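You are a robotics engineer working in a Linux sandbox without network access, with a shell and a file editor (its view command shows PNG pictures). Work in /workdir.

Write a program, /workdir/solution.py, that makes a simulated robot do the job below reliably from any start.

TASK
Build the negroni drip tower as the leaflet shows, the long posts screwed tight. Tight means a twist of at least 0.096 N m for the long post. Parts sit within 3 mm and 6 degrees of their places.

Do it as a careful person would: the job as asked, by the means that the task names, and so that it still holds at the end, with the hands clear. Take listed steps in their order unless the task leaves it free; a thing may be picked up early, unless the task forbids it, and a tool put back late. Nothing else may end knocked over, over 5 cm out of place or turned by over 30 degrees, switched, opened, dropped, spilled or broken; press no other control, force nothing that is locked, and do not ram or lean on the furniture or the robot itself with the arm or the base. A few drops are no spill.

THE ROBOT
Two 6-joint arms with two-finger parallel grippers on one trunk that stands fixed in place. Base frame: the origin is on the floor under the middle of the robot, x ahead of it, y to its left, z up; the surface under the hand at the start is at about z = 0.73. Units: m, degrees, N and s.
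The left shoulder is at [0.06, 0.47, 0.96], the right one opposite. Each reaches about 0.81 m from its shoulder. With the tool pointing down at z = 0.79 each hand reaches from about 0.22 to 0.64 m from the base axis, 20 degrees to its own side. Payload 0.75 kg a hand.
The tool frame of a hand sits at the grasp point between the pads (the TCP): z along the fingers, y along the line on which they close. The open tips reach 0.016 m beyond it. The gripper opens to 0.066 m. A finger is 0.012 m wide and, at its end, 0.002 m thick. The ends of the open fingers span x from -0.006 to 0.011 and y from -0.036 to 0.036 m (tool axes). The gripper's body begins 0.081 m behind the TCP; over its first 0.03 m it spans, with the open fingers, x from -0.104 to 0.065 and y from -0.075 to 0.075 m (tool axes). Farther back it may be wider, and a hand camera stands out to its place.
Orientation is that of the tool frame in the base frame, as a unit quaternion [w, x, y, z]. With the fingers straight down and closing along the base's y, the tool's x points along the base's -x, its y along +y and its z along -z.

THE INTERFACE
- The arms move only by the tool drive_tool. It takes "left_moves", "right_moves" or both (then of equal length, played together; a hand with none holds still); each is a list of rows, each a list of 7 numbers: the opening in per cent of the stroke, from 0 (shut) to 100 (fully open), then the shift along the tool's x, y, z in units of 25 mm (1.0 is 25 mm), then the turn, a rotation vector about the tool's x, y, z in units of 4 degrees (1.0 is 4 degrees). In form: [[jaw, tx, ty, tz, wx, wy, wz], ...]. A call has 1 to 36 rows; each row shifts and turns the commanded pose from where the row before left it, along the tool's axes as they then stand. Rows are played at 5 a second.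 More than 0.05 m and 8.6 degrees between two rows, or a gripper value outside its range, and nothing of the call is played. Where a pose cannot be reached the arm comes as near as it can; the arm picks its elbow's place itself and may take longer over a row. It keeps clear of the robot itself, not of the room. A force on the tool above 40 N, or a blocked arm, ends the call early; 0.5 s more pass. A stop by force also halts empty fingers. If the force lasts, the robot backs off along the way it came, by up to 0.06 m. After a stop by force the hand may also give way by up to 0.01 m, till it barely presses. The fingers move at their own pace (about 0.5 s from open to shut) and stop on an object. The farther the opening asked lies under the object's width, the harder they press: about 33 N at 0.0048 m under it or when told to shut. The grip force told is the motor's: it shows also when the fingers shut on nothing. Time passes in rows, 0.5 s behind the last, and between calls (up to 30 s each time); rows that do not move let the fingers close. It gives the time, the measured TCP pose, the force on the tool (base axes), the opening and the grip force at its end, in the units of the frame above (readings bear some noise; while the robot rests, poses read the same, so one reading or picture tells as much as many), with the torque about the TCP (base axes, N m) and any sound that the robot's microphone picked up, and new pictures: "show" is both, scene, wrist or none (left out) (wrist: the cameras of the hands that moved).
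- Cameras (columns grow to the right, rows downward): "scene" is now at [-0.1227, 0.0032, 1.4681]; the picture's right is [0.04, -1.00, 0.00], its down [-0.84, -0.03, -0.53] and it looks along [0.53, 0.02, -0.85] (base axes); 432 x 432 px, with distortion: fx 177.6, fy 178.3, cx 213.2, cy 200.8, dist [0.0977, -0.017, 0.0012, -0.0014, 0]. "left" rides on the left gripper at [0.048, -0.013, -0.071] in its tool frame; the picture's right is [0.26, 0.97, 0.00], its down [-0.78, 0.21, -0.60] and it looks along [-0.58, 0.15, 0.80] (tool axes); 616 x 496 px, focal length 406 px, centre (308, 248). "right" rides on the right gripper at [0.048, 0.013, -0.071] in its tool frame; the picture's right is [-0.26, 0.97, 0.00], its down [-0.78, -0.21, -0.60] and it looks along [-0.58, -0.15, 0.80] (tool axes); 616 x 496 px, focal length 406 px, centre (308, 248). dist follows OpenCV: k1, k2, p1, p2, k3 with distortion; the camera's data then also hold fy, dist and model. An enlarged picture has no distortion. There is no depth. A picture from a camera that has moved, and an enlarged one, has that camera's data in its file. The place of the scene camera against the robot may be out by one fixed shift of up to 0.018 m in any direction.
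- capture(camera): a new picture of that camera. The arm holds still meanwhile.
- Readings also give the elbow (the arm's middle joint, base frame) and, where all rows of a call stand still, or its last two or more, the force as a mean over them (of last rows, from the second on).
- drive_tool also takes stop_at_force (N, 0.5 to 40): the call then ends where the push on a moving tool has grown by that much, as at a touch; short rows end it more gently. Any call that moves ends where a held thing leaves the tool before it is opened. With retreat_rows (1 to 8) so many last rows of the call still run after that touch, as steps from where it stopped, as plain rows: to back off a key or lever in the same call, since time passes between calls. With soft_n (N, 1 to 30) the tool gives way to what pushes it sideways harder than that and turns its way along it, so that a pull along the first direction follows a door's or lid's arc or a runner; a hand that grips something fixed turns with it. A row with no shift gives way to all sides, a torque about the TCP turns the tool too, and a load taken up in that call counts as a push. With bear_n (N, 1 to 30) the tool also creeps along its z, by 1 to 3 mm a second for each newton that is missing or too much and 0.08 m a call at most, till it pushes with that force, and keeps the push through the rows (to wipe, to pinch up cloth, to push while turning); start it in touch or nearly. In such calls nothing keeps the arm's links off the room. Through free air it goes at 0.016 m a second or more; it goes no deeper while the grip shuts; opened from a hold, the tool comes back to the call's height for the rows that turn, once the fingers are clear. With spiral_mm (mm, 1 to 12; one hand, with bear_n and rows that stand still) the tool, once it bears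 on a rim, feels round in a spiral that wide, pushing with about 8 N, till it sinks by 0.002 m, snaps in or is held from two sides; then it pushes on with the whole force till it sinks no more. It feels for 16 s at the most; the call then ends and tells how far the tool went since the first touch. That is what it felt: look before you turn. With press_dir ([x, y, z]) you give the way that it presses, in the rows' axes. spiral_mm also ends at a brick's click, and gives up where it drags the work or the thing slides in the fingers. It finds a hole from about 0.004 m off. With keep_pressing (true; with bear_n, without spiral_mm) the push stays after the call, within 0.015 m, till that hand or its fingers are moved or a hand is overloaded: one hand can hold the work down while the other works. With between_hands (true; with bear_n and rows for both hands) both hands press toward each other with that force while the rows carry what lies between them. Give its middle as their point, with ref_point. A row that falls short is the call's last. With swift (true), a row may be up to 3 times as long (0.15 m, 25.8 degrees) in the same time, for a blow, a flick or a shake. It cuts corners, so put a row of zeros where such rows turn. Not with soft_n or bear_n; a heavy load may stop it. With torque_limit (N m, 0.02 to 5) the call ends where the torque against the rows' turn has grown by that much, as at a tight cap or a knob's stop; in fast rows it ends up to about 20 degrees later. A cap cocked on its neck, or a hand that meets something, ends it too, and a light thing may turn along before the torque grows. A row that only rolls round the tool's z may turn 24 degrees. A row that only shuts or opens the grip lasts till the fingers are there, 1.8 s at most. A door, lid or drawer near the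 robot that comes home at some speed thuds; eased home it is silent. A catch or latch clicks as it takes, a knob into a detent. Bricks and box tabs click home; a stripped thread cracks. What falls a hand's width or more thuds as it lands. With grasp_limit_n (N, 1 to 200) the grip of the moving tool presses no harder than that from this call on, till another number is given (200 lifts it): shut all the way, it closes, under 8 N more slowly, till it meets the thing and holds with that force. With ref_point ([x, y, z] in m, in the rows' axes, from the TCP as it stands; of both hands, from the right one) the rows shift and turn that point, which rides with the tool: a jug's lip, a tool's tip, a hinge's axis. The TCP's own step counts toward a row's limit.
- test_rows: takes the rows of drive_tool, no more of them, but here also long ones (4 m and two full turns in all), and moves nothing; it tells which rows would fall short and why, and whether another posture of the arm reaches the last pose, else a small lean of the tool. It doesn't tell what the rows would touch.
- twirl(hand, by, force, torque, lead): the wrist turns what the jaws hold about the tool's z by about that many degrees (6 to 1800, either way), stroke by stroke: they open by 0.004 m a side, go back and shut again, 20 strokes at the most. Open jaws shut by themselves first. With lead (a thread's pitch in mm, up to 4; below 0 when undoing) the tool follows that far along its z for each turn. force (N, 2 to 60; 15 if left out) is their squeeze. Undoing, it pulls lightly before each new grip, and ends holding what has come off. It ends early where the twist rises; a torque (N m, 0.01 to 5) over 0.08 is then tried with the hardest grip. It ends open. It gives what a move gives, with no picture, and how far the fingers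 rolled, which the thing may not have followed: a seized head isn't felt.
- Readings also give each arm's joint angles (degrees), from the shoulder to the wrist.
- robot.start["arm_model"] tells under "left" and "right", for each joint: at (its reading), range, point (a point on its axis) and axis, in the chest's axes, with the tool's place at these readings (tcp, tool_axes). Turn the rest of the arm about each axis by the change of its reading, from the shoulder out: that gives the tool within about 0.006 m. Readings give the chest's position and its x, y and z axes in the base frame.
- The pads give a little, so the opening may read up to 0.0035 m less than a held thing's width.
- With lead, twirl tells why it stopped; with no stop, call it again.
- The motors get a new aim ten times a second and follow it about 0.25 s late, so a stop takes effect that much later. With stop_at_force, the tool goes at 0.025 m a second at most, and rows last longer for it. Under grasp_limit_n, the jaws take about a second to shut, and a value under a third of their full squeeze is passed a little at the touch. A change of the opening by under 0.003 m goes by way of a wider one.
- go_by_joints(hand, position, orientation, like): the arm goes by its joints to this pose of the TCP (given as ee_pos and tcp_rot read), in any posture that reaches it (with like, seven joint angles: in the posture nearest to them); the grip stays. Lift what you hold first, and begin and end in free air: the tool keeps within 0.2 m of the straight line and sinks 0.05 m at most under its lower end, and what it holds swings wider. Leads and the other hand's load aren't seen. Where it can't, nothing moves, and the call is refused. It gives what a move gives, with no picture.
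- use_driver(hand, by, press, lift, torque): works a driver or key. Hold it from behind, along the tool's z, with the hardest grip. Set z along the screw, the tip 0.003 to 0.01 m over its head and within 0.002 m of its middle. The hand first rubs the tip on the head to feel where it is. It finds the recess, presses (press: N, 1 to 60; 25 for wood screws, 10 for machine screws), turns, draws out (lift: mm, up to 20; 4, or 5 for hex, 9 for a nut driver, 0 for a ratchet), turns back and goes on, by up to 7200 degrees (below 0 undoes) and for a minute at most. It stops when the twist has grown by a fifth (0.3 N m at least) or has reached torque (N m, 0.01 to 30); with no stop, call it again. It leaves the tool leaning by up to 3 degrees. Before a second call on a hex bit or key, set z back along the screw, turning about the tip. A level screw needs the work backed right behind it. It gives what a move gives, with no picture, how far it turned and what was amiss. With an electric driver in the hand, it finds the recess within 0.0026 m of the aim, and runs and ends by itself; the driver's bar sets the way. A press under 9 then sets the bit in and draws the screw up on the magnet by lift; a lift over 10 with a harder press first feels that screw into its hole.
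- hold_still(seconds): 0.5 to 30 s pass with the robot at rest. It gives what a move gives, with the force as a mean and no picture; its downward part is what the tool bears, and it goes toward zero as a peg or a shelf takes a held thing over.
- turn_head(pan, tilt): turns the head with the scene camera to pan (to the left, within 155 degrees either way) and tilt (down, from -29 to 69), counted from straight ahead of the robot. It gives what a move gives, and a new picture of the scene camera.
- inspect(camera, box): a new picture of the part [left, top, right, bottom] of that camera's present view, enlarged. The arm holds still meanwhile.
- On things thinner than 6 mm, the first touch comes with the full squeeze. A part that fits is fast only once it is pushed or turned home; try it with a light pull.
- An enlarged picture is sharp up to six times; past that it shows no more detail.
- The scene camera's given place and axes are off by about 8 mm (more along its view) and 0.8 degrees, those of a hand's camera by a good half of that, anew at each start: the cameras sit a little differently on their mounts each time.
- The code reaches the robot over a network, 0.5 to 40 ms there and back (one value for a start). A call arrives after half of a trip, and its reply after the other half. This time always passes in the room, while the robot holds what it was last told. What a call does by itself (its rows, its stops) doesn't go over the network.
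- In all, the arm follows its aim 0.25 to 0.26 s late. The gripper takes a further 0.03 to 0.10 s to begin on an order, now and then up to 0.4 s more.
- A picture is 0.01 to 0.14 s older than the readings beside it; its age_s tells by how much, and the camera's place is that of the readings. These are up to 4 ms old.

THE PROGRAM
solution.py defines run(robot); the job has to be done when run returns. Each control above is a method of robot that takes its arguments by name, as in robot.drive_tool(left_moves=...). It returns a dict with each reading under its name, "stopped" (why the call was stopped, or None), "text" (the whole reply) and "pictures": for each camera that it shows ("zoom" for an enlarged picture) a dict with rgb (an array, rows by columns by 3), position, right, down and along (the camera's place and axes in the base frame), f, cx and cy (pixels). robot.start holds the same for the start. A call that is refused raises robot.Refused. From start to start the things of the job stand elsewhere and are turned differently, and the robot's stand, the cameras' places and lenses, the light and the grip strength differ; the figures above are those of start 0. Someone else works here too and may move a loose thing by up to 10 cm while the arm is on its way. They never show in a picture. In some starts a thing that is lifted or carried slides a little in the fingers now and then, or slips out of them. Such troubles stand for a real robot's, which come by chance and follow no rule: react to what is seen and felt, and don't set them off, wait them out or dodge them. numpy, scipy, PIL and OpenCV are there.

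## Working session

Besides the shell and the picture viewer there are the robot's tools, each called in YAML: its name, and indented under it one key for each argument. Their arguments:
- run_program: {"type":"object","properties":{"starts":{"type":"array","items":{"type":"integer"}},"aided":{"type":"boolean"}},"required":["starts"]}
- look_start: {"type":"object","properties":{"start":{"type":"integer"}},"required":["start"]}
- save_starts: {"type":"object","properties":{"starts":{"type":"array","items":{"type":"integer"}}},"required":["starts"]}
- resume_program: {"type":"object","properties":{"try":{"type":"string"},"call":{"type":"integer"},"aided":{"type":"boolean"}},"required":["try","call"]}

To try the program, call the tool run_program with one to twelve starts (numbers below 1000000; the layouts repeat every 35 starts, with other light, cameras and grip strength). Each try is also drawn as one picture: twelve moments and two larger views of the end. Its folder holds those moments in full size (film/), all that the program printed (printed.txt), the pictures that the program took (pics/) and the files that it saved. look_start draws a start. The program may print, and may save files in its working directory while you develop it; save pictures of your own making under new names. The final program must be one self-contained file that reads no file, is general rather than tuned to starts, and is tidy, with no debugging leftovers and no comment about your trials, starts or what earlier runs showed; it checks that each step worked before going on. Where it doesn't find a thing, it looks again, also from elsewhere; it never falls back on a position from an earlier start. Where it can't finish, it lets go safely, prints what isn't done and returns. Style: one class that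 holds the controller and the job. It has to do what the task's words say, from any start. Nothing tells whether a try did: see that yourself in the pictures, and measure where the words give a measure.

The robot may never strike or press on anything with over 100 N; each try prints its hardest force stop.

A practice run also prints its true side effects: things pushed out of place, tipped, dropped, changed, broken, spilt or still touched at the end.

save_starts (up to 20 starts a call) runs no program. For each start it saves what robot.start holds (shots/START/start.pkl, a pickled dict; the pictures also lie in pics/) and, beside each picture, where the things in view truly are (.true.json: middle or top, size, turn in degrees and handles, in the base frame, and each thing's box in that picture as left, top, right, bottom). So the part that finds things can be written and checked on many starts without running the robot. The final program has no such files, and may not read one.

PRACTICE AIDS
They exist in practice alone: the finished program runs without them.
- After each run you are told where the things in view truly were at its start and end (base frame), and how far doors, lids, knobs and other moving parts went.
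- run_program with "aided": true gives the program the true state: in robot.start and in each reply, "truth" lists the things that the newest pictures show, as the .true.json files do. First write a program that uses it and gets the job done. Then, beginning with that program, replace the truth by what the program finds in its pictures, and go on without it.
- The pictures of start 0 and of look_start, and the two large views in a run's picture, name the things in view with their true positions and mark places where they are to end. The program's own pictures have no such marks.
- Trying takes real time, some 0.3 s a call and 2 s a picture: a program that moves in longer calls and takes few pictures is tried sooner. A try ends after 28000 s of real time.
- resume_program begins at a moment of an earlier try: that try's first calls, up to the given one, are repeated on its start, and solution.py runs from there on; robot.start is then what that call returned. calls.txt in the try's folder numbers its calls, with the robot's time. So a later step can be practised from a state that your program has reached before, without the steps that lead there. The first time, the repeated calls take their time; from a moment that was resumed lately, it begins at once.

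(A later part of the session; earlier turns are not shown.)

run_program:
  starts: [126,127,128,129,130,131,132,133,134,135,136,138]

```text
start 126: the program ran to its end; ended at 1606 s after 706 calls; force stops 0; side effects: none; picture: runs/050_start126/film.png
truly, at the start (base frame, m): tower base middle [0.449, 0.059, 0.743], turned 87.0 degrees; short post middle [0.675, 0.259, 0.801], turned -82.0 degrees; finial middle [0.55, 0.011, 0.743], turned 35.0 degrees; short post middle [0.683, 0.199, 0.801], turned -82.0 degrees; finial middle [0.318, 0.162, 0.743], turned 41.0 degrees; dark shelf middle [0.379, 0.277, 0.749], turned -65.0 degrees; pale shelf middle [0.469, 0.32, 0.749], turned -65.0 degrees; flask middle [0.316, 0.048, 0.763], turned -156.0 degrees; copper funnel middle [0.654, 0.128, 0.746], turned -99.0 degrees; infusion chamber middle [0.506, -0.429, 0.758], turned 142.0 degrees; peel basket middle [0.571, -0.054, 0.748], turned -121.0 degrees; drip spreader middle [0.281, -0.198, 0.737], turned -113.0 degrees; drip valve middle [0.429, -0.091, 0.751], turned -54.0 degrees; reservoir middle [0.474, -0.229, 0.76], turned -93.0 degrees; reservoir lid middle [0.338, -0.361, 0.743], turned -75.0 degrees; long post middle [0.658, 0.377, 0.815], turned 98.0 degrees
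truly, at the end (base frame, m): tower base middle [0.303, 0.017, 0.743], turned 85.0 degrees; short post middle [0.297, -0.049, 0.927], turned -65.0 degrees; finial middle [0.297, -0.049, 0.977], turned -14.0 degrees; short post middle [0.308, 0.083, 0.927], turned -78.0 degrees; finial middle [0.308, 0.083, 0.977], turned 35.0 degrees; dark shelf middle [0.303, 0.017, 0.873], turned -95.0 degrees; pale shelf middle [0.303, 0.017, 0.959], turned -94.0 degrees; flask middle [0.302, 0.016, 0.783], turned -148.0 degrees; copper funnel middle [0.302, 0.016, 0.816], turned -73.0 degrees; infusion chamber middle [0.303, 0.016, 0.886], turned -162.0 degrees; peel basket middle [0.302, 0.016, 0.905], turned -111.0 degrees; drip spreader middle [0.302, 0.016, 0.925], turned 167.0 degrees; drip valve middle [0.308, 0.017, 0.967], turned 85.0 degrees; reservoir middle [0.303, 0.017, 1.004], turned -20.0 degrees; reservoir lid middle [0.302, 0.017, 1.04], turned 85.0 degrees; long post middle [0.297, -0.049, 0.819], turned 63.0 degrees
The tower is built.

start 127: the program ran to its end; ended at 1520 s after 668 calls; force stops 0; side effects: none; picture: runs/050_start127/film.png
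truly, at the start (base frame, m): tower base middle [0.46, 0.086, 0.743], turned 173.0 degrees; short post middle [0.651, 0.276, 0.801], turned -102.0 degrees; short post middle [0.639, 0.217, 0.801], turned -102.0 degrees; finial middle [0.359, -0.017, 0.743], turned 176.0 degrees; dark shelf middle [0.345, 0.377, 0.749], turned -107.0 degrees; pale shelf middle [0.441, 0.348, 0.749], turned -107.0 degrees; flask middle [0.407, -0.131, 0.763], turned -100.0 degrees; copper funnel middle [0.504, -0.075, 0.746], turned -67.0 degrees; infusion chamber middle [0.415, -0.224, 0.758], turned 47.0 degrees; peel basket middle [0.29, -0.198, 0.748], turned -82.0 degrees; drip spreader middle [0.297, 0.034, 0.737], turned -119.0 degrees; drip valve middle [0.42, -0.306, 0.76], turned 88.0 degrees; reservoir middle [0.42, -0.419, 0.76], turned 94.0 degrees; reservoir lid middle [0.315, -0.29, 0.743], turned -2.0 degrees; long post middle [0.677, 0.393, 0.815], turned 78.0 degrees; long post middle [0.664, 0.334, 0.815], turned 78.0 degrees
truly, at the end (base frame, m): tower base middle [0.342, 0.037, 0.743], turned 172.0 degrees; short post middle [0.407, 0.028, 0.927], turned -113.0 degrees; finial middle [0.407, 0.029, 0.977], turned 130.0 degrees; short post middle [0.277, 0.046, 0.927], turned -129.0 degrees; finial middle [0.277, 0.046, 0.977], turned -161.0 degrees; dark shelf middle [0.342, 0.038, 0.873], turned 172.0 degrees; pale shelf middle [0.342, 0.038, 0.959], turned 172.0 degrees; flask middle [0.342, 0.038, 0.783], turned -18.0 degrees; copper funnel middle [0.342, 0.038, 0.816], turned 14.0 degrees; infusion chamber middle [0.342, 0.037, 0.886], turned 99.0 degrees; peel basket middle [0.343, 0.037, 0.905], turned -4.0 degrees; drip spreader middle [0.342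, 0.037, 0.925], turned -145.0 degrees; drip valve middle [0.343, 0.043, 0.967], turned 172.0 degrees; reservoir middle [0.343, 0.038, 1.004], turned -138.0 degrees; reservoir lid middle [0.342, 0.038, 1.04], turned 127.0 degrees; long post middle [0.407, 0.029, 0.819], turned 36.0 degrees
The tower is built.

start 128: the program ran to its end; ended at 1663 s after 709 calls; force stops 0; side effects: none; picture: runs/050_start128/film.png
truly, at the start (base frame, m): tower base middle [0.481, 0.124, 0.743], turned -92.0 degrees; short post middle [0.678, 0.322, 0.801], turned -62.0 degrees; finial middle [0.288, 0.209, 0.743], turned 74.0 degrees; short post middle [0.706, 0.269, 0.801], turned -62.0 degrees; finial middle [0.339, 0.048, 0.743], turned -52.0 degrees; dark shelf middle [0.405, 0.43, 0.749], turned -95.0 degrees; pale shelf middle [0.505, 0.42, 0.749], turned -95.0 degrees; flask middle [0.409, -0.377, 0.763], turned 123.0 degrees; copper funnel middle [0.582, 0.02, 0.746], turned -29.0 degrees; infusion chamber middle [0.527, -0.366, 0.758], turned -166.0 degrees; peel basket middle [0.38, -0.099, 0.748], turned 107.0 degrees; drip spreader middle [0.32, 0.12, 0.737], turned -170.0 degrees; drip valve middle [0.309, -0.096, 0.751], turned 109.0 degrees; reservoir middle [0.629, -0.198, 0.756], turned -87.0 degrees; reservoir lid middle [0.359, -0.181, 0.743], turned -58.0 degrees; long post middle [0.622, 0.428, 0.815], turned 118.0 degrees
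truly, at the end (base frame, m): tower base middle [0.3, 0.039, 0.743], turned -94.0 degrees; short post middle [0.295, -0.027, 0.927], turned -124.0 degrees; finial middle [0.305, 0.105, 0.977], turned -36.0 degrees; short post middle [0.305, 0.105, 0.927], turned -123.0 degrees; finial middle [0.295, -0.027, 0.977], turned -15.0 degrees; dark shelf middle [0.3, 0.039, 0.873], turned -95.0 degrees; pale shelf middle [0.299, 0.038, 0.959], turned -94.0 degrees; flask middle [0.299, 0.038, 0.783], turned 149.0 degrees; copper funnel middle [0.299, 0.038, 0.816], turned 11.0 degrees; infusion chamber middle [0.3, 0.039, 0.886], turned -110.0 degrees; peel basket middle [0.3, 0.038, 0.905], turned 93.0 degrees; drip spreader middle [0.3, 0.038, 0.925], turned 155.0 degrees; drip valve middle [0.294, 0.038, 0.967], turned -96.0 degrees; reservoir middle [0.299, 0.038, 1.004], turned 13.0 degrees; reservoir lid middle [0.299, 0.038, 1.04], turned 27.0 degrees; long post middle [0.295, -0.027, 0.819], turned 108.0 degrees
The tower is built.

start 129: the program ran to its end; ended at 1592 s after 706 calls; force stops 0; side effects: none; picture: runs/050_start129/film.png
truly, at the start (base frame, m): tower base middle [0.616, 0.1, 0.743], turned -178.0 degrees; short post middle [0.602, 0.285, 0.801], turned -120.0 degrees; finial middle [0.442, 0.123, 0.743], turned -70.0 degrees; short post middle [0.572, 0.233, 0.801], turned -120.0 degrees; finial middle [0.426, -0.124, 0.743], turned 28.0 degrees; dark shelf middle [0.297, 0.285, 0.749], turned -96.0 degrees; pale shelf middle [0.397, 0.274, 0.749], turned -96.0 degrees; flask middle [0.308, 0.047, 0.763], turned 81.0 degrees; copper funnel middle [0.461, -0.226, 0.746], turned -93.0 degrees; infusion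 chamber middle [0.53, -0.078, 0.758], turned -79.0 degrees; peel basket middle [0.433, 0.014, 0.748], turned -102.0 degrees; drip spreader middle [0.318, -0.052, 0.737], turned 156.0 degrees; drip valve middle [0.291, -0.378, 0.751], turned -42.0 degrees; reservoir middle [0.599, -0.24, 0.76], turned 99.0 degrees; reservoir lid middle [0.306, -0.246, 0.743], turned -116.0 degrees; long post middle [0.662, 0.389, 0.815], turned 60.0 degrees
truly, at the end (base frame, m): tower base middle [0.34, 0.056, 0.743], turned -173.0 degrees; short post middle [0.274, 0.048, 0.927], turned -128.0 degrees; finial middle [0.274, 0.048, 0.977], turned -94.0 degrees; short post middle [0.405, 0.063, 0.927], turned -114.0 degrees; finial middle [0.405, 0.063, 0.977], turned 125.0 degrees; dark shelf middle [0.34, 0.056, 0.873], turned 7.0 degrees; pale shelf middle [0.34, 0.056, 0.959], turned 7.0 degrees; flask middle [0.34, 0.056, 0.783], turned 98.0 degrees; copper funnel middle [0.34, 0.056, 0.816], turned -54.0 degrees; infusion chamber middle [0.34, 0.056, 0.886], turned -75.0 degrees; peel basket middle [0.341, 0.056, 0.905], turned -91.0 degrees; drip spreader middle [0.341, 0.056, 0.925], turned 74.0 degrees; drip valve middle [0.34, 0.061, 0.967], turned -172.0 degrees; reservoir middle [0.341, 0.056, 1.004], turned 166.0 degrees; reservoir lid middle [0.341, 0.055, 1.04], turned 26.0 degrees; long post middle [0.274, 0.048, 0.819], turned 20.0 degrees
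The tower is built.

start 130: the program ran to its end; ended at 1606 s after 714 calls; force stops 0; side effects: none; picture: runs/050_start130/film.png
truly, at the start (base frame, m): tower base middle [0.485, 0.046, 0.743], turned 178.0 degrees; short post middle [0.561, 0.316, 0.801], turned -113.0 degrees; finial middle [0.45, -0.214, 0.743], turned 35.0 degrees; short post middle [0.538, 0.261, 0.801], turned -113.0 degrees; dark shelf middle [0.301, 0.243, 0.749], turned -84.0 degrees; pale shelf middle [0.401, 0.254, 0.749], turned -84.0 degrees; flask middle [0.457, -0.43, 0.763], turned -41.0 degrees; copper funnel middle [0.588, -0.054, 0.746], turned 12.0 degrees; infusion chamber middle [0.287, -0.013, 0.758], turned 53.0 degrees; peel basket middle [0.328, 0.086, 0.748], turned -59.0 degrees; drip spreader middle [0.353, -0.272, 0.737], turned 111.0 degrees; drip valve middle [0.591, -0.423, 0.751], turned -174.0 degrees; reservoir middle [0.474, -0.117, 0.755], turned 70.0 degrees; reservoir lid middle [0.317, -0.392, 0.743], turned -8.0 degrees; long post middle [0.607, 0.427, 0.815], turned 67.0 degrees; long post middle [0.584, 0.372, 0.815], turned 67.0 degrees
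truly, at the end (base frame, m): tower base middle [0.352, 0.05, 0.743], turned -179.0 degrees; short post middle [0.418, 0.051, 0.927], turned -84.0 degrees; finial middle [0.286, 0.049, 0.977], turned 139.0 degrees; short post middle [0.286, 0.049, 0.927], turned -119.0 degrees; finial middle [0.418, 0.051, 0.977], turned 92.0 degrees; dark shelf middle [0.351, 0.05, 0.873], turned 1.0 degrees; pale shelf middle [0.352, 0.05, 0.959], turned 1.0 degrees; flask middle [0.351, 0.049, 0.783], turned 163.0 degrees; copper funnel middle [0.351, 0.049, 0.816], turned 59.0 degrees; infusion chamber middle [0.351, 0.05, 0.886], turned 80.0 degrees; peel basket middle [0.351, 0.05, 0.905], turned -55.0 degrees; drip spreader middle [0.352, 0.05, 0.925], turned -117.0 degrees; drip valve middle [0.351, 0.055, 0.967], turned -177.0 degrees; reservoir middle [0.352, 0.05, 1.004], turned -7.0 degrees; reservoir lid middle [0.352, 0.05, 1.04], turned 158.0 degrees; long post middle [0.418, 0.052, 0.819], turned 16.0 degrees
The tower is built.

start 131: the program ran to its end; ended at 1636 s after 739 calls; force stops 0; side effects: none; picture: runs/050_start131/film.png
truly, at the start (base frame, m): tower base middle [0.42, -0.054, 0.743], turned -2.0 degrees; short post middle [0.55, 0.179, 0.801], turned -85.0 degrees; finial middle [0.613, -0.015, 0.743], turned 175.0 degrees; short post middle [0.555, 0.119, 0.801], turned -85.0 degrees; finial middle [0.304, 0.073, 0.743], turned 55.0 degrees; dark shelf middle [0.316, 0.241, 0.749], turned -95.0 degrees; pale shelf middle [0.416, 0.232, 0.749], turned -95.0 degrees; flask middle [0.423, -0.273, 0.763], turned -79.0 degrees; copper funnel middle [0.501, -0.176, 0.746], turned -98.0 degrees; infusion chamber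 middle [0.437, -0.57, 0.758], turned -55.0 degrees; peel basket middle [0.384, -0.19, 0.748], turned 85.0 degrees; drip spreader middle [0.542, -0.506, 0.737], turned -13.0 degrees; drip valve middle [0.309, -0.472, 0.751], turned -115.0 degrees; reservoir middle [0.618, -0.486, 0.755], turned 92.0 degrees; reservoir lid middle [0.297, -0.297, 0.743], turned -72.0 degrees; long post middle [0.541, 0.298, 0.815], turned 95.0 degrees
truly, at the end (base frame, m): tower base middle [0.346, 0.043, 0.743], turned -2.0 degrees; short post middle [0.28, 0.045, 0.927], turned -92.0 degrees; finial middle [0.28, 0.045, 0.977], turned 70.0 degrees; dark shelf middle [0.346, 0.042, 0.873], turned -2.0 degrees; pale shelf middle [0.346, 0.042, 0.959], turned -2.0 degrees; flask middle [0.346, 0.043, 0.783], turned -128.0 degrees; drip spreader middle [0.344, 0.042, 0.925], turned 0.0 degrees; drip valve middle [0.346, 0.037, 0.967], turned -2.0 degrees; reservoir middle [0.346, 0.042, 1.004], turned 175.0 degrees; reservoir lid middle [0.345, 0.042, 1.04], turned 135.0 degrees; long post middle [0.28, 0.045, 0.819], turned 40.0 degrees; valve block middle [0.43, -0.43, 0.744], turned -90.0 degrees; shelf rest middle [0.366, 0.236, 0.737], turned -95.0 degrees; glassware block middle [0.573, -0.34, 0.744], turned -102.0 degrees
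The tower is built.

start 132: the program ran to its end; ended at 1547 s after 668 calls; force stops 0; side effects: none; picture: runs/050_start132/film.png
truly, at the start (base frame, m): tower base middle [0.499, 0.086, 0.743], turned 19.0 degrees; short post middle [0.589, 0.309, 0.801], turned -103.0 degrees; finial middle [0.298, 0.024, 0.743], turned 145.0 degrees; short post middle [0.576, 0.25, 0.801], turned -103.0 degrees; finial middle [0.285, 0.116, 0.743], turned -29.0 degrees; dark shelf middle [0.35, 0.331, 0.749], turned -86.0 degrees; pale shelf middle [0.45, 0.337, 0.749], turned -86.0 degrees; flask middle [0.454, -0.082, 0.763], turned -90.0 degrees; copper funnel middle [0.651, 0.124, 0.746], turned -48.0 degrees; infusion chamber middle [0.606, -0.197, 0.758], turned -82.0 degrees; peel basket middle [0.309, -0.116, 0.748], turned -25.0 degrees; drip spreader middle [0.318, -0.204, 0.737], turned 71.0 degrees; drip valve middle [0.515, -0.433, 0.751], turned -171.0 degrees; reservoir middle [0.392, -0.41, 0.76], turned 69.0 degrees; reservoir lid middle [0.3, -0.337, 0.743], turned -145.0 degrees; long post middle [0.616, 0.426, 0.815], turned 77.0 degrees
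truly, at the end (base frame, m): tower base middle [0.34, 0.032, 0.743], turned 18.0 degrees; short post middle [0.277, 0.011, 0.927], turned -58.0 degrees; finial middle [0.277, 0.011, 0.977], turned 140.0 degrees; finial middle [0.403, 0.052, 0.977], turned -25.0 degrees; dark shelf middle [0.34, 0.031, 0.873], turned 18.0 degrees; pale shelf middle [0.34, 0.031, 0.959], turned 18.0 degrees; flask middle [0.34, 0.031, 0.783], turned -73.0 degrees; drip spreader middle [0.341, 0.031, 0.925], turned 179.0 degrees; drip valve middle [0.342, 0.026, 0.967], turned 17.0 degrees; reservoir middle [0.341, 0.031, 1.004], turned -153.0 degrees; reservoir lid middle [0.34, 0.031, 1.04], turned -7.0 degrees; long post middle [0.277, 0.011, 0.819], turned 8.0 degrees; shelf rest middle [0.4, 0.334, 0.737], turned -86.0 degrees; valve block middle [0.43, -0.33, 0.744], turned -90.0 degrees; post block middle [0.595, 0.338, 0.747], turned -103.0 degrees
The tower is built.

start 133: the program ran to its end; ended at 1612 s after 673 calls; force stops 0; side effects: none; picture: runs/050_start133/film.png
truly, at the start (base frame, m): tower base middle [0.478, -0.001, 0.743], turned 100.0 degrees; short post middle [0.536, 0.264, 0.801], turned -90.0 degrees; finial middle [0.375, 0.052, 0.743], turned 17.0 degrees; short post middle [0.535, 0.204, 0.801], turned -90.0 degrees; finial middle [0.638, 0.085, 0.743], turned -111.0 degrees; dark shelf middle [0.322, 0.268, 0.749], turned -78.0 degrees; pale shelf middle [0.42, 0.289, 0.749], turned -78.0 degrees; flask middle [0.377, -0.197, 0.763], turned 97.0 degrees; copper funnel middle [0.325, -0.285, 0.746], turned 172.0 degrees; infusion chamber middle [0.622, -0.277, 0.758], turned -155.0 degrees; peel basket middle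 [0.337, -0.009, 0.748], turned -148.0 degrees; drip spreader middle [0.453, -0.279, 0.737], turned -139.0 degrees; drip valve middle [0.453, -0.183, 0.751], turned 20.0 degrees; reservoir middle [0.545, -0.438, 0.76], turned 155.0 degrees; reservoir lid middle [0.319, -0.378, 0.743], turned -8.0 degrees; long post middle [0.536, 0.384, 0.815], turned 90.0 degrees
truly, at the end (base frame, m): tower base middle [0.332, 0.012, 0.743], turned 97.0 degrees; short post middle [0.34, -0.054, 0.927], turned -113.0 degrees; finial middle [0.324, 0.078, 0.977], turned -51.0 degrees; short post middle [0.324, 0.078, 0.927], turned -113.0 degrees; finial middle [0.34, -0.053, 0.977], turned -163.0 degrees; dark shelf middle [0.333, 0.012, 0.873], turned -83.0 degrees; pale shelf middle [0.332, 0.012, 0.959], turned -83.0 degrees; flask middle [0.333, 0.012, 0.783], turned 101.0 degrees; copper funnel middle [0.334, 0.012, 0.816], turned -166.0 degrees; infusion chamber middle [0.332, 0.013, 0.886], turned -103.0 degrees; peel basket middle [0.332, 0.012, 0.905], turned -155.0 degrees; drip spreader middle [0.332, 0.012, 0.925], turned -58.0 degrees; drip valve middle [0.338, 0.013, 0.967], turned 98.0 degrees; reservoir middle [0.332, 0.012, 1.004], turned 162.0 degrees; reservoir lid middle [0.332, 0.012, 1.04], turned -76.0 degrees; long post middle [0.34, -0.053, 0.819], turned 11.0 degrees
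The tower is built.

start 134: the program ran to its end; ended at 1607 s after 698 calls; force stops 0; side effects: none; picture: runs/050_start134/film.png
truly, at the start (base frame, m): tower base middle [0.472, 0.068, 0.743], turned -87.0 degrees; short post middle [0.577, 0.288, 0.801], turned -105.0 degrees; finial middle [0.492, -0.072, 0.743], turned -110.0 degrees; short post middle [0.561, 0.23, 0.801], turned -105.0 degrees; finial middle [0.597, -0.046, 0.743], turned 93.0 degrees; dark shelf middle [0.315, 0.37, 0.749], turned -108.0 degrees; pale shelf middle [0.41, 0.338, 0.749], turned -108.0 degrees; flask middle [0.432, -0.149, 0.763], turned 48.0 degrees; copper funnel middle [0.297, -0.16, 0.746], turned 33.0 degrees; infusion chamber middle [0.376, -0.441, 0.758], turned -30.0 degrees; peel basket middle [0.612, 0.008, 0.748], turned 17.0 degrees; drip spreader middle [0.305, 0.026, 0.737], turned -127.0 degrees; drip valve middle [0.397, -0.244, 0.751], turned -117.0 degrees; reservoir middle [0.607, -0.248, 0.76], turned -95.0 degrees; reservoir lid middle [0.322, -0.348, 0.743], turned 60.0 degrees; long post middle [0.607, 0.404, 0.815], turned 75.0 degrees
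truly, at the end (base frame, m): tower base middle [0.304, 0.024, 0.743], turned -84.0 degrees; short post middle [0.31, -0.042, 0.927], turned -114.0 degrees; finial middle [0.297, 0.089, 0.977], turned -91.0 degrees; short post middle [0.297, 0.089, 0.927], turned -130.0 degrees; finial middle [0.31, -0.042, 0.977], turned 111.0 degrees; dark shelf middle [0.304, 0.024, 0.873], turned -84.0 degrees; pale shelf middle [0.304, 0.024, 0.959], turned -84.0 degrees; flask middle [0.303, 0.023, 0.783], turned 55.0 degrees; copper funnel middle [0.303, 0.023, 0.816], turned 35.0 degrees; infusion chamber middle [0.305, 0.024, 0.886], turned -39.0 degrees; peel basket middle [0.304, 0.024, 0.905], turned -79.0 degrees; drip spreader middle [0.304, 0.024, 0.925], turned -110.0 degrees; drip valve middle [0.298, 0.023, 0.967], turned -85.0 degrees; reservoir middle [0.303, 0.024, 1.004], turned -59.0 degrees; reservoir lid middle [0.303, 0.023, 1.04], turned -13.0 degrees; long post middle [0.31, -0.042, 0.819], turned -3.0 degrees
The tower is built.

start 135: the program ran to its end; ended at 1642 s after 669 calls; force stops 0; side effects: none; picture: runs/050_start135/film.png
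truly, at the start (base frame, m): tower base middle [0.475, 0.044, 0.743], turned -87.0 degrees; short post middle [0.674, 0.211, 0.801], turned -122.0 degrees; finial middle [0.284, 0.206, 0.743], turned 37.0 degrees; short post middle [0.642, 0.16, 0.801], turned -122.0 degrees; finial middle [0.324, 0.119, 0.743], turned -94.0 degrees; dark shelf middle [0.409, 0.271, 0.749], turned -76.0 degrees; pale shelf middle [0.506, 0.296, 0.749], turned -76.0 degrees; flask middle [0.334, 0.022, 0.763], turned 68.0 degrees; copper funnel middle [0.61, -0.068, 0.746], turned 132.0 degrees; infusion chamber middle [0.338, -0.146, 0.758], turned -3.0 degrees; peel basket middle [0.606, 0.019, 0.748], turned 90.0 degrees; drip spreader middle [0.378, -0.251, 0.737], turned -21.0 degrees; drip valve middle [0.303, -0.297, 0.751], turned 12.0 degrees; reservoir middle [0.588, -0.345, 0.76], turned 119.0 degrees; reservoir lid middle [0.315, -0.389, 0.743], turned -134.0 degrees; long post middle [0.738, 0.312, 0.815], turned 58.0 degrees
truly, at the end (base frame, m): tower base middle [0.314, 0.026, 0.743], turned -86.0 degrees; short post middle [0.318, -0.04, 0.927], turned -176.0 degrees; finial middle [0.318, -0.039, 0.977], turned 117.0 degrees; short post middle [0.309, 0.092, 0.927], turned -175.0 degrees; finial middle [0.31, 0.091, 0.977], turned -90.0 degrees; dark shelf middle [0.314, 0.026, 0.873], turned -86.0 degrees; pale shelf middle [0.314, 0.026, 0.959], turned -86.0 degrees; flask middle [0.313, 0.026, 0.783], turned 86.0 degrees; copper funnel middle [0.314, 0.026, 0.816], turned 106.0 degrees; infusion chamber middle [0.313, 0.027, 0.886], turned 30.0 degrees; peel basket middle [0.313, 0.026, 0.905], turned 33.0 degrees; drip spreader middle [0.313, 0.026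, 0.925], turned -62.0 degrees; drip valve middle [0.309, 0.026, 0.967], turned -87.0 degrees; reservoir middle [0.313, 0.026, 1.004], turned -179.0 degrees; reservoir lid middle [0.313, 0.026, 1.04], turned 169.0 degrees; long post middle [0.318, -0.04, 0.819], turned -19.0 degrees
The tower is built.

start 136: the program ran to its end; ended at 1560 s after 688 calls; force stops 0; side effects: none; picture: runs/050_start136/film.png
truly, at the start (base frame, m): tower base middle [0.37, -0.031, 0.743], turned 16.0 degrees; short post middle [0.514, 0.25, 0.801], turned -103.0 degrees; finial middle [0.397, 0.164, 0.743], turned -107.0 degrees; short post middle [0.5, 0.192, 0.801], turned -103.0 degrees; finial middle [0.441, 0.104, 0.743], turned 5.0 degrees; dark shelf middle [0.294, 0.268, 0.749], turned -74.0 degrees; pale shelf middle [0.39, 0.297, 0.749], turned -74.0 degrees; flask middle [0.391, -0.217, 0.763], turned -81.0 degrees; copper funnel middle [0.53, -0.164, 0.746], turned -70.0 degrees; infusion chamber middle [0.59, -0.331, 0.758], turned -159.0 degrees; peel basket middle [0.276, -0.165, 0.748], turned 112.0 degrees; drip spreader middle [0.27, -0.262, 0.737], turned -82.0 degrees; drip valve middle [0.366, -0.301, 0.751], turned 144.0 degrees; reservoir middle [0.367, -0.457, 0.76], turned -112.0 degrees; reservoir lid middle [0.257, -0.424, 0.743], turned -101.0 degrees; long post middle [0.54, 0.367, 0.815], turned 77.0 degrees
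truly, at the end (base frame, m): tower base middle [0.341, 0.043, 0.743], turned 15.0 degrees; short post middle [0.277, 0.026, 0.927], turned -46.0 degrees; finial middle [0.405, 0.06, 0.977], turned -142.0 degrees; finial middle [0.278, 0.026, 0.977], turned -9.0 degrees; dark shelf middle [0.341, 0.043, 0.873], turned 15.0 degrees; pale shelf middle [0.342, 0.043, 0.959], turned 15.0 degrees; flask middle [0.342, 0.043, 0.783], turned -121.0 degrees; drip spreader middle [0.341, 0.043, 0.925], turned -177.0 degrees; drip valve middle [0.343, 0.039, 0.967], turned 15.0 degrees; reservoir middle [0.342, 0.044, 1.004], turned 53.0 degrees; reservoir lid middle [0.341, 0.044, 1.04], turned 130.0 degrees; long post middle [0.277, 0.026, 0.819], turned 41.0 degrees; valve block middle [0.38, -0.38, 0.744], turned -90.0 degrees; shelf rest middle [0.342, 0.283, 0.737], turned -74.0 degrees; glassware block middle [0.476, -0.254, 0.744], turned -92.0 degrees; post block middle [0.52, 0.279, 0.747], turned -103.0 degrees
The tower is built.

start 138: the program ran to its end; ended at 1639 s after 674 calls; force stops 0; side effects: none; picture: runs/050_start138/film.png
truly, at the start (base frame, m): tower base middle [0.483, 0.075, 0.743], turned -87.0 degrees; short post middle [0.544, 0.307, 0.801], turned -83.0 degrees; finial middle [0.341, 0.187, 0.743], turned 106.0 degrees; short post middle [0.551, 0.247, 0.801], turned -83.0 degrees; finial middle [0.32, 0.08, 0.743], turned -96.0 degrees; dark shelf middle [0.328, 0.366, 0.749], turned -99.0 degrees; pale shelf middle [0.427, 0.351, 0.749], turned -99.0 degrees; flask middle [0.442, -0.083, 0.763], turned -95.0 degrees; copper funnel middle [0.598, -0.062, 0.746], turned 21.0 degrees; infusion chamber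 middle [0.433, -0.227, 0.758], turned 157.0 degrees; peel basket middle [0.309, -0.096, 0.748], turned 144.0 degrees; drip spreader middle [0.353, -0.181, 0.737], turned -22.0 degrees; drip valve middle [0.622, -0.232, 0.751], turned 134.0 degrees; reservoir middle [0.447, -0.425, 0.76], turned -124.0 degrees; reservoir lid middle [0.337, -0.368, 0.743], turned -127.0 degrees; long post middle [0.529, 0.426, 0.815], turned 97.0 degrees
truly, at the end (base frame, m): tower base middle [0.331, 0.068, 0.743], turned -85.0 degrees; short post middle [0.337, 0.003, 0.927], turned -85.0 degrees; finial middle [0.337, 0.003, 0.977], turned 66.0 degrees; short post middle [0.325, 0.134, 0.927], turned -115.0 degrees; finial middle [0.324, 0.134, 0.977], turned -75.0 degrees; dark shelf middle [0.331, 0.068, 0.873], turned 95.0 degrees; pale shelf middle [0.331, 0.069, 0.959], turned -85.0 degrees; flask middle [0.33, 0.069, 0.783], turned 143.0 degrees; copper funnel middle [0.33, 0.069, 0.816], turned -3.0 degrees; infusion chamber middle [0.331, 0.068, 0.886], turned 119.0 degrees; peel basket middle [0.33, 0.069, 0.905], turned 80.0 degrees; drip spreader middle [0.33, 0.069, 0.925], turned -76.0 degrees; drip valve middle [0.326, 0.069, 0.967], turned -86.0 degrees; reservoir middle [0.331, 0.069, 1.004], turned -178.0 degrees; reservoir lid middle [0.331, 0.069, 1.04], turned 178.0 degrees; long post middle [0.337, 0.003, 0.819], turned 73.0 degrees
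The tower is built.
```

View /workdir/runs/050_start131/film.png

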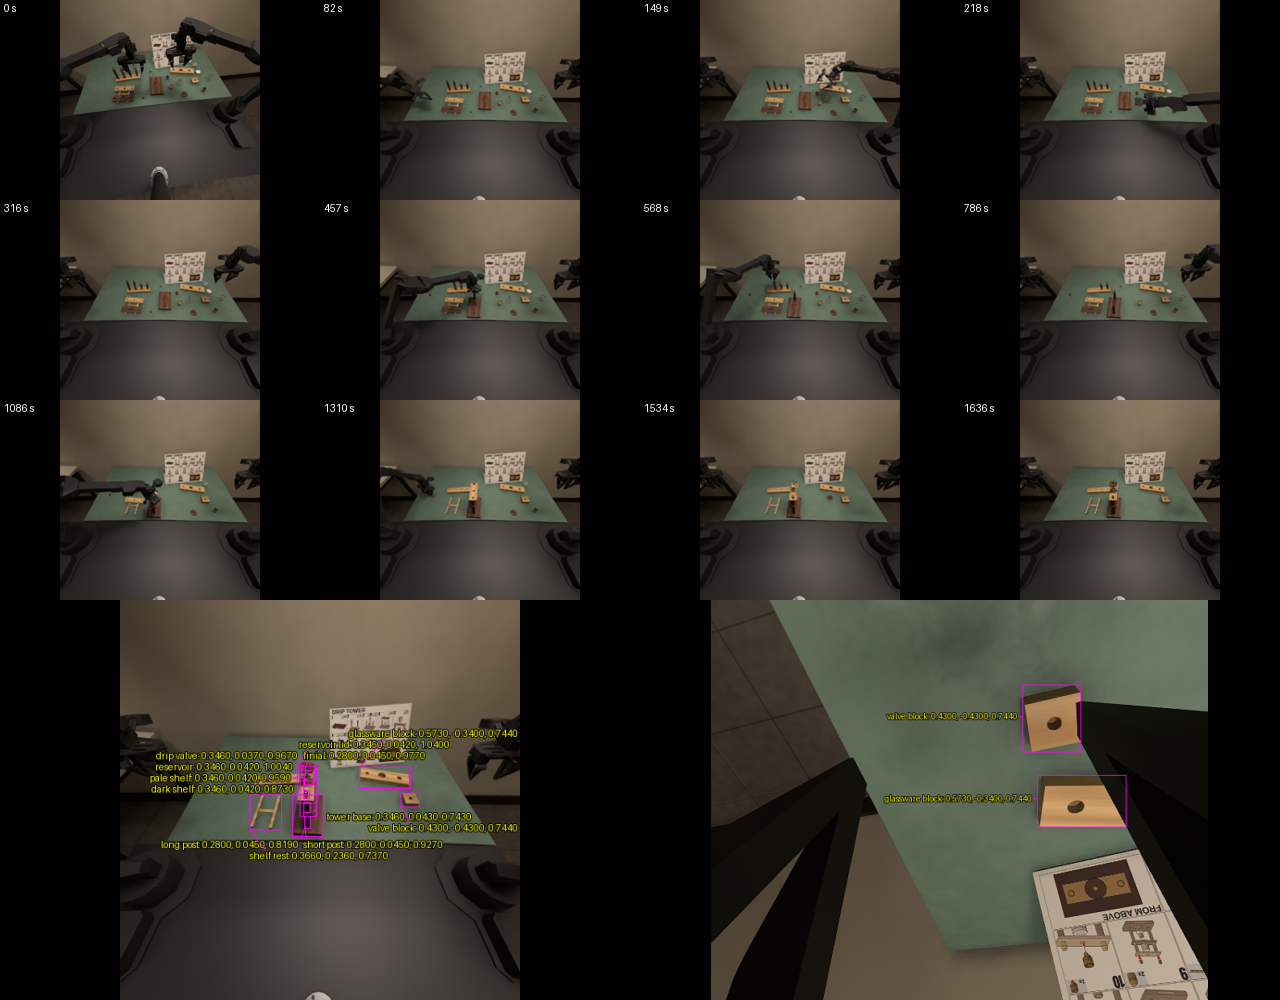

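```bash
cd /workdir && df -h . /tmp | cat; du -sh runs; ls runs/050_start131; tail -3 runs/050_start131/calls.txt | cut -c1-200
```

```text
Filesystem      Size  Used Avail Use% Mounted on
/dev/vda        252G   20G   62G  24% /
/dev/vda        252G   20G   62G  24% /
18G	runs
calls.txt
film
film.png
pics
printed.txt
solution.py
737 1626.9 s drive_tool
738 1634.7 s drive_tool
739 1635.6 s drive_tool
```

```bash
cd /workdir && ls runs/050_start131/pics | tail -8; ls runs/050_start131/pics | wc -l; cat > /tmp/t.py <<'E'
import glob,cv2,numpy as np,sys
rows=[]
for s in sys.argv[2:]:
    fs=sorted(f for f in glob.glob(f'/workdir/runs/{sys.argv[1]}_start{s}/pics/*.png') if 'left' in f or 'right' in f)
    ims=[cv2.resize((255*(cv2.imread(fs[k])/255.)**.7).astype(np.uint8),(462,372)) for k in (-1,-3,-14)]
    rows.append(np.hstack(ims))
cv2.imwrite('/tmp/b.png',np.vstack(rows))
E
python3 /tmp/t.py 050 131 132 136
```

```text
780_zoom.json
780_zoom.png
781_zoom.json
781_zoom.png
782_zoom.json
782_zoom.png
785_right.json
785_right.png
458
```

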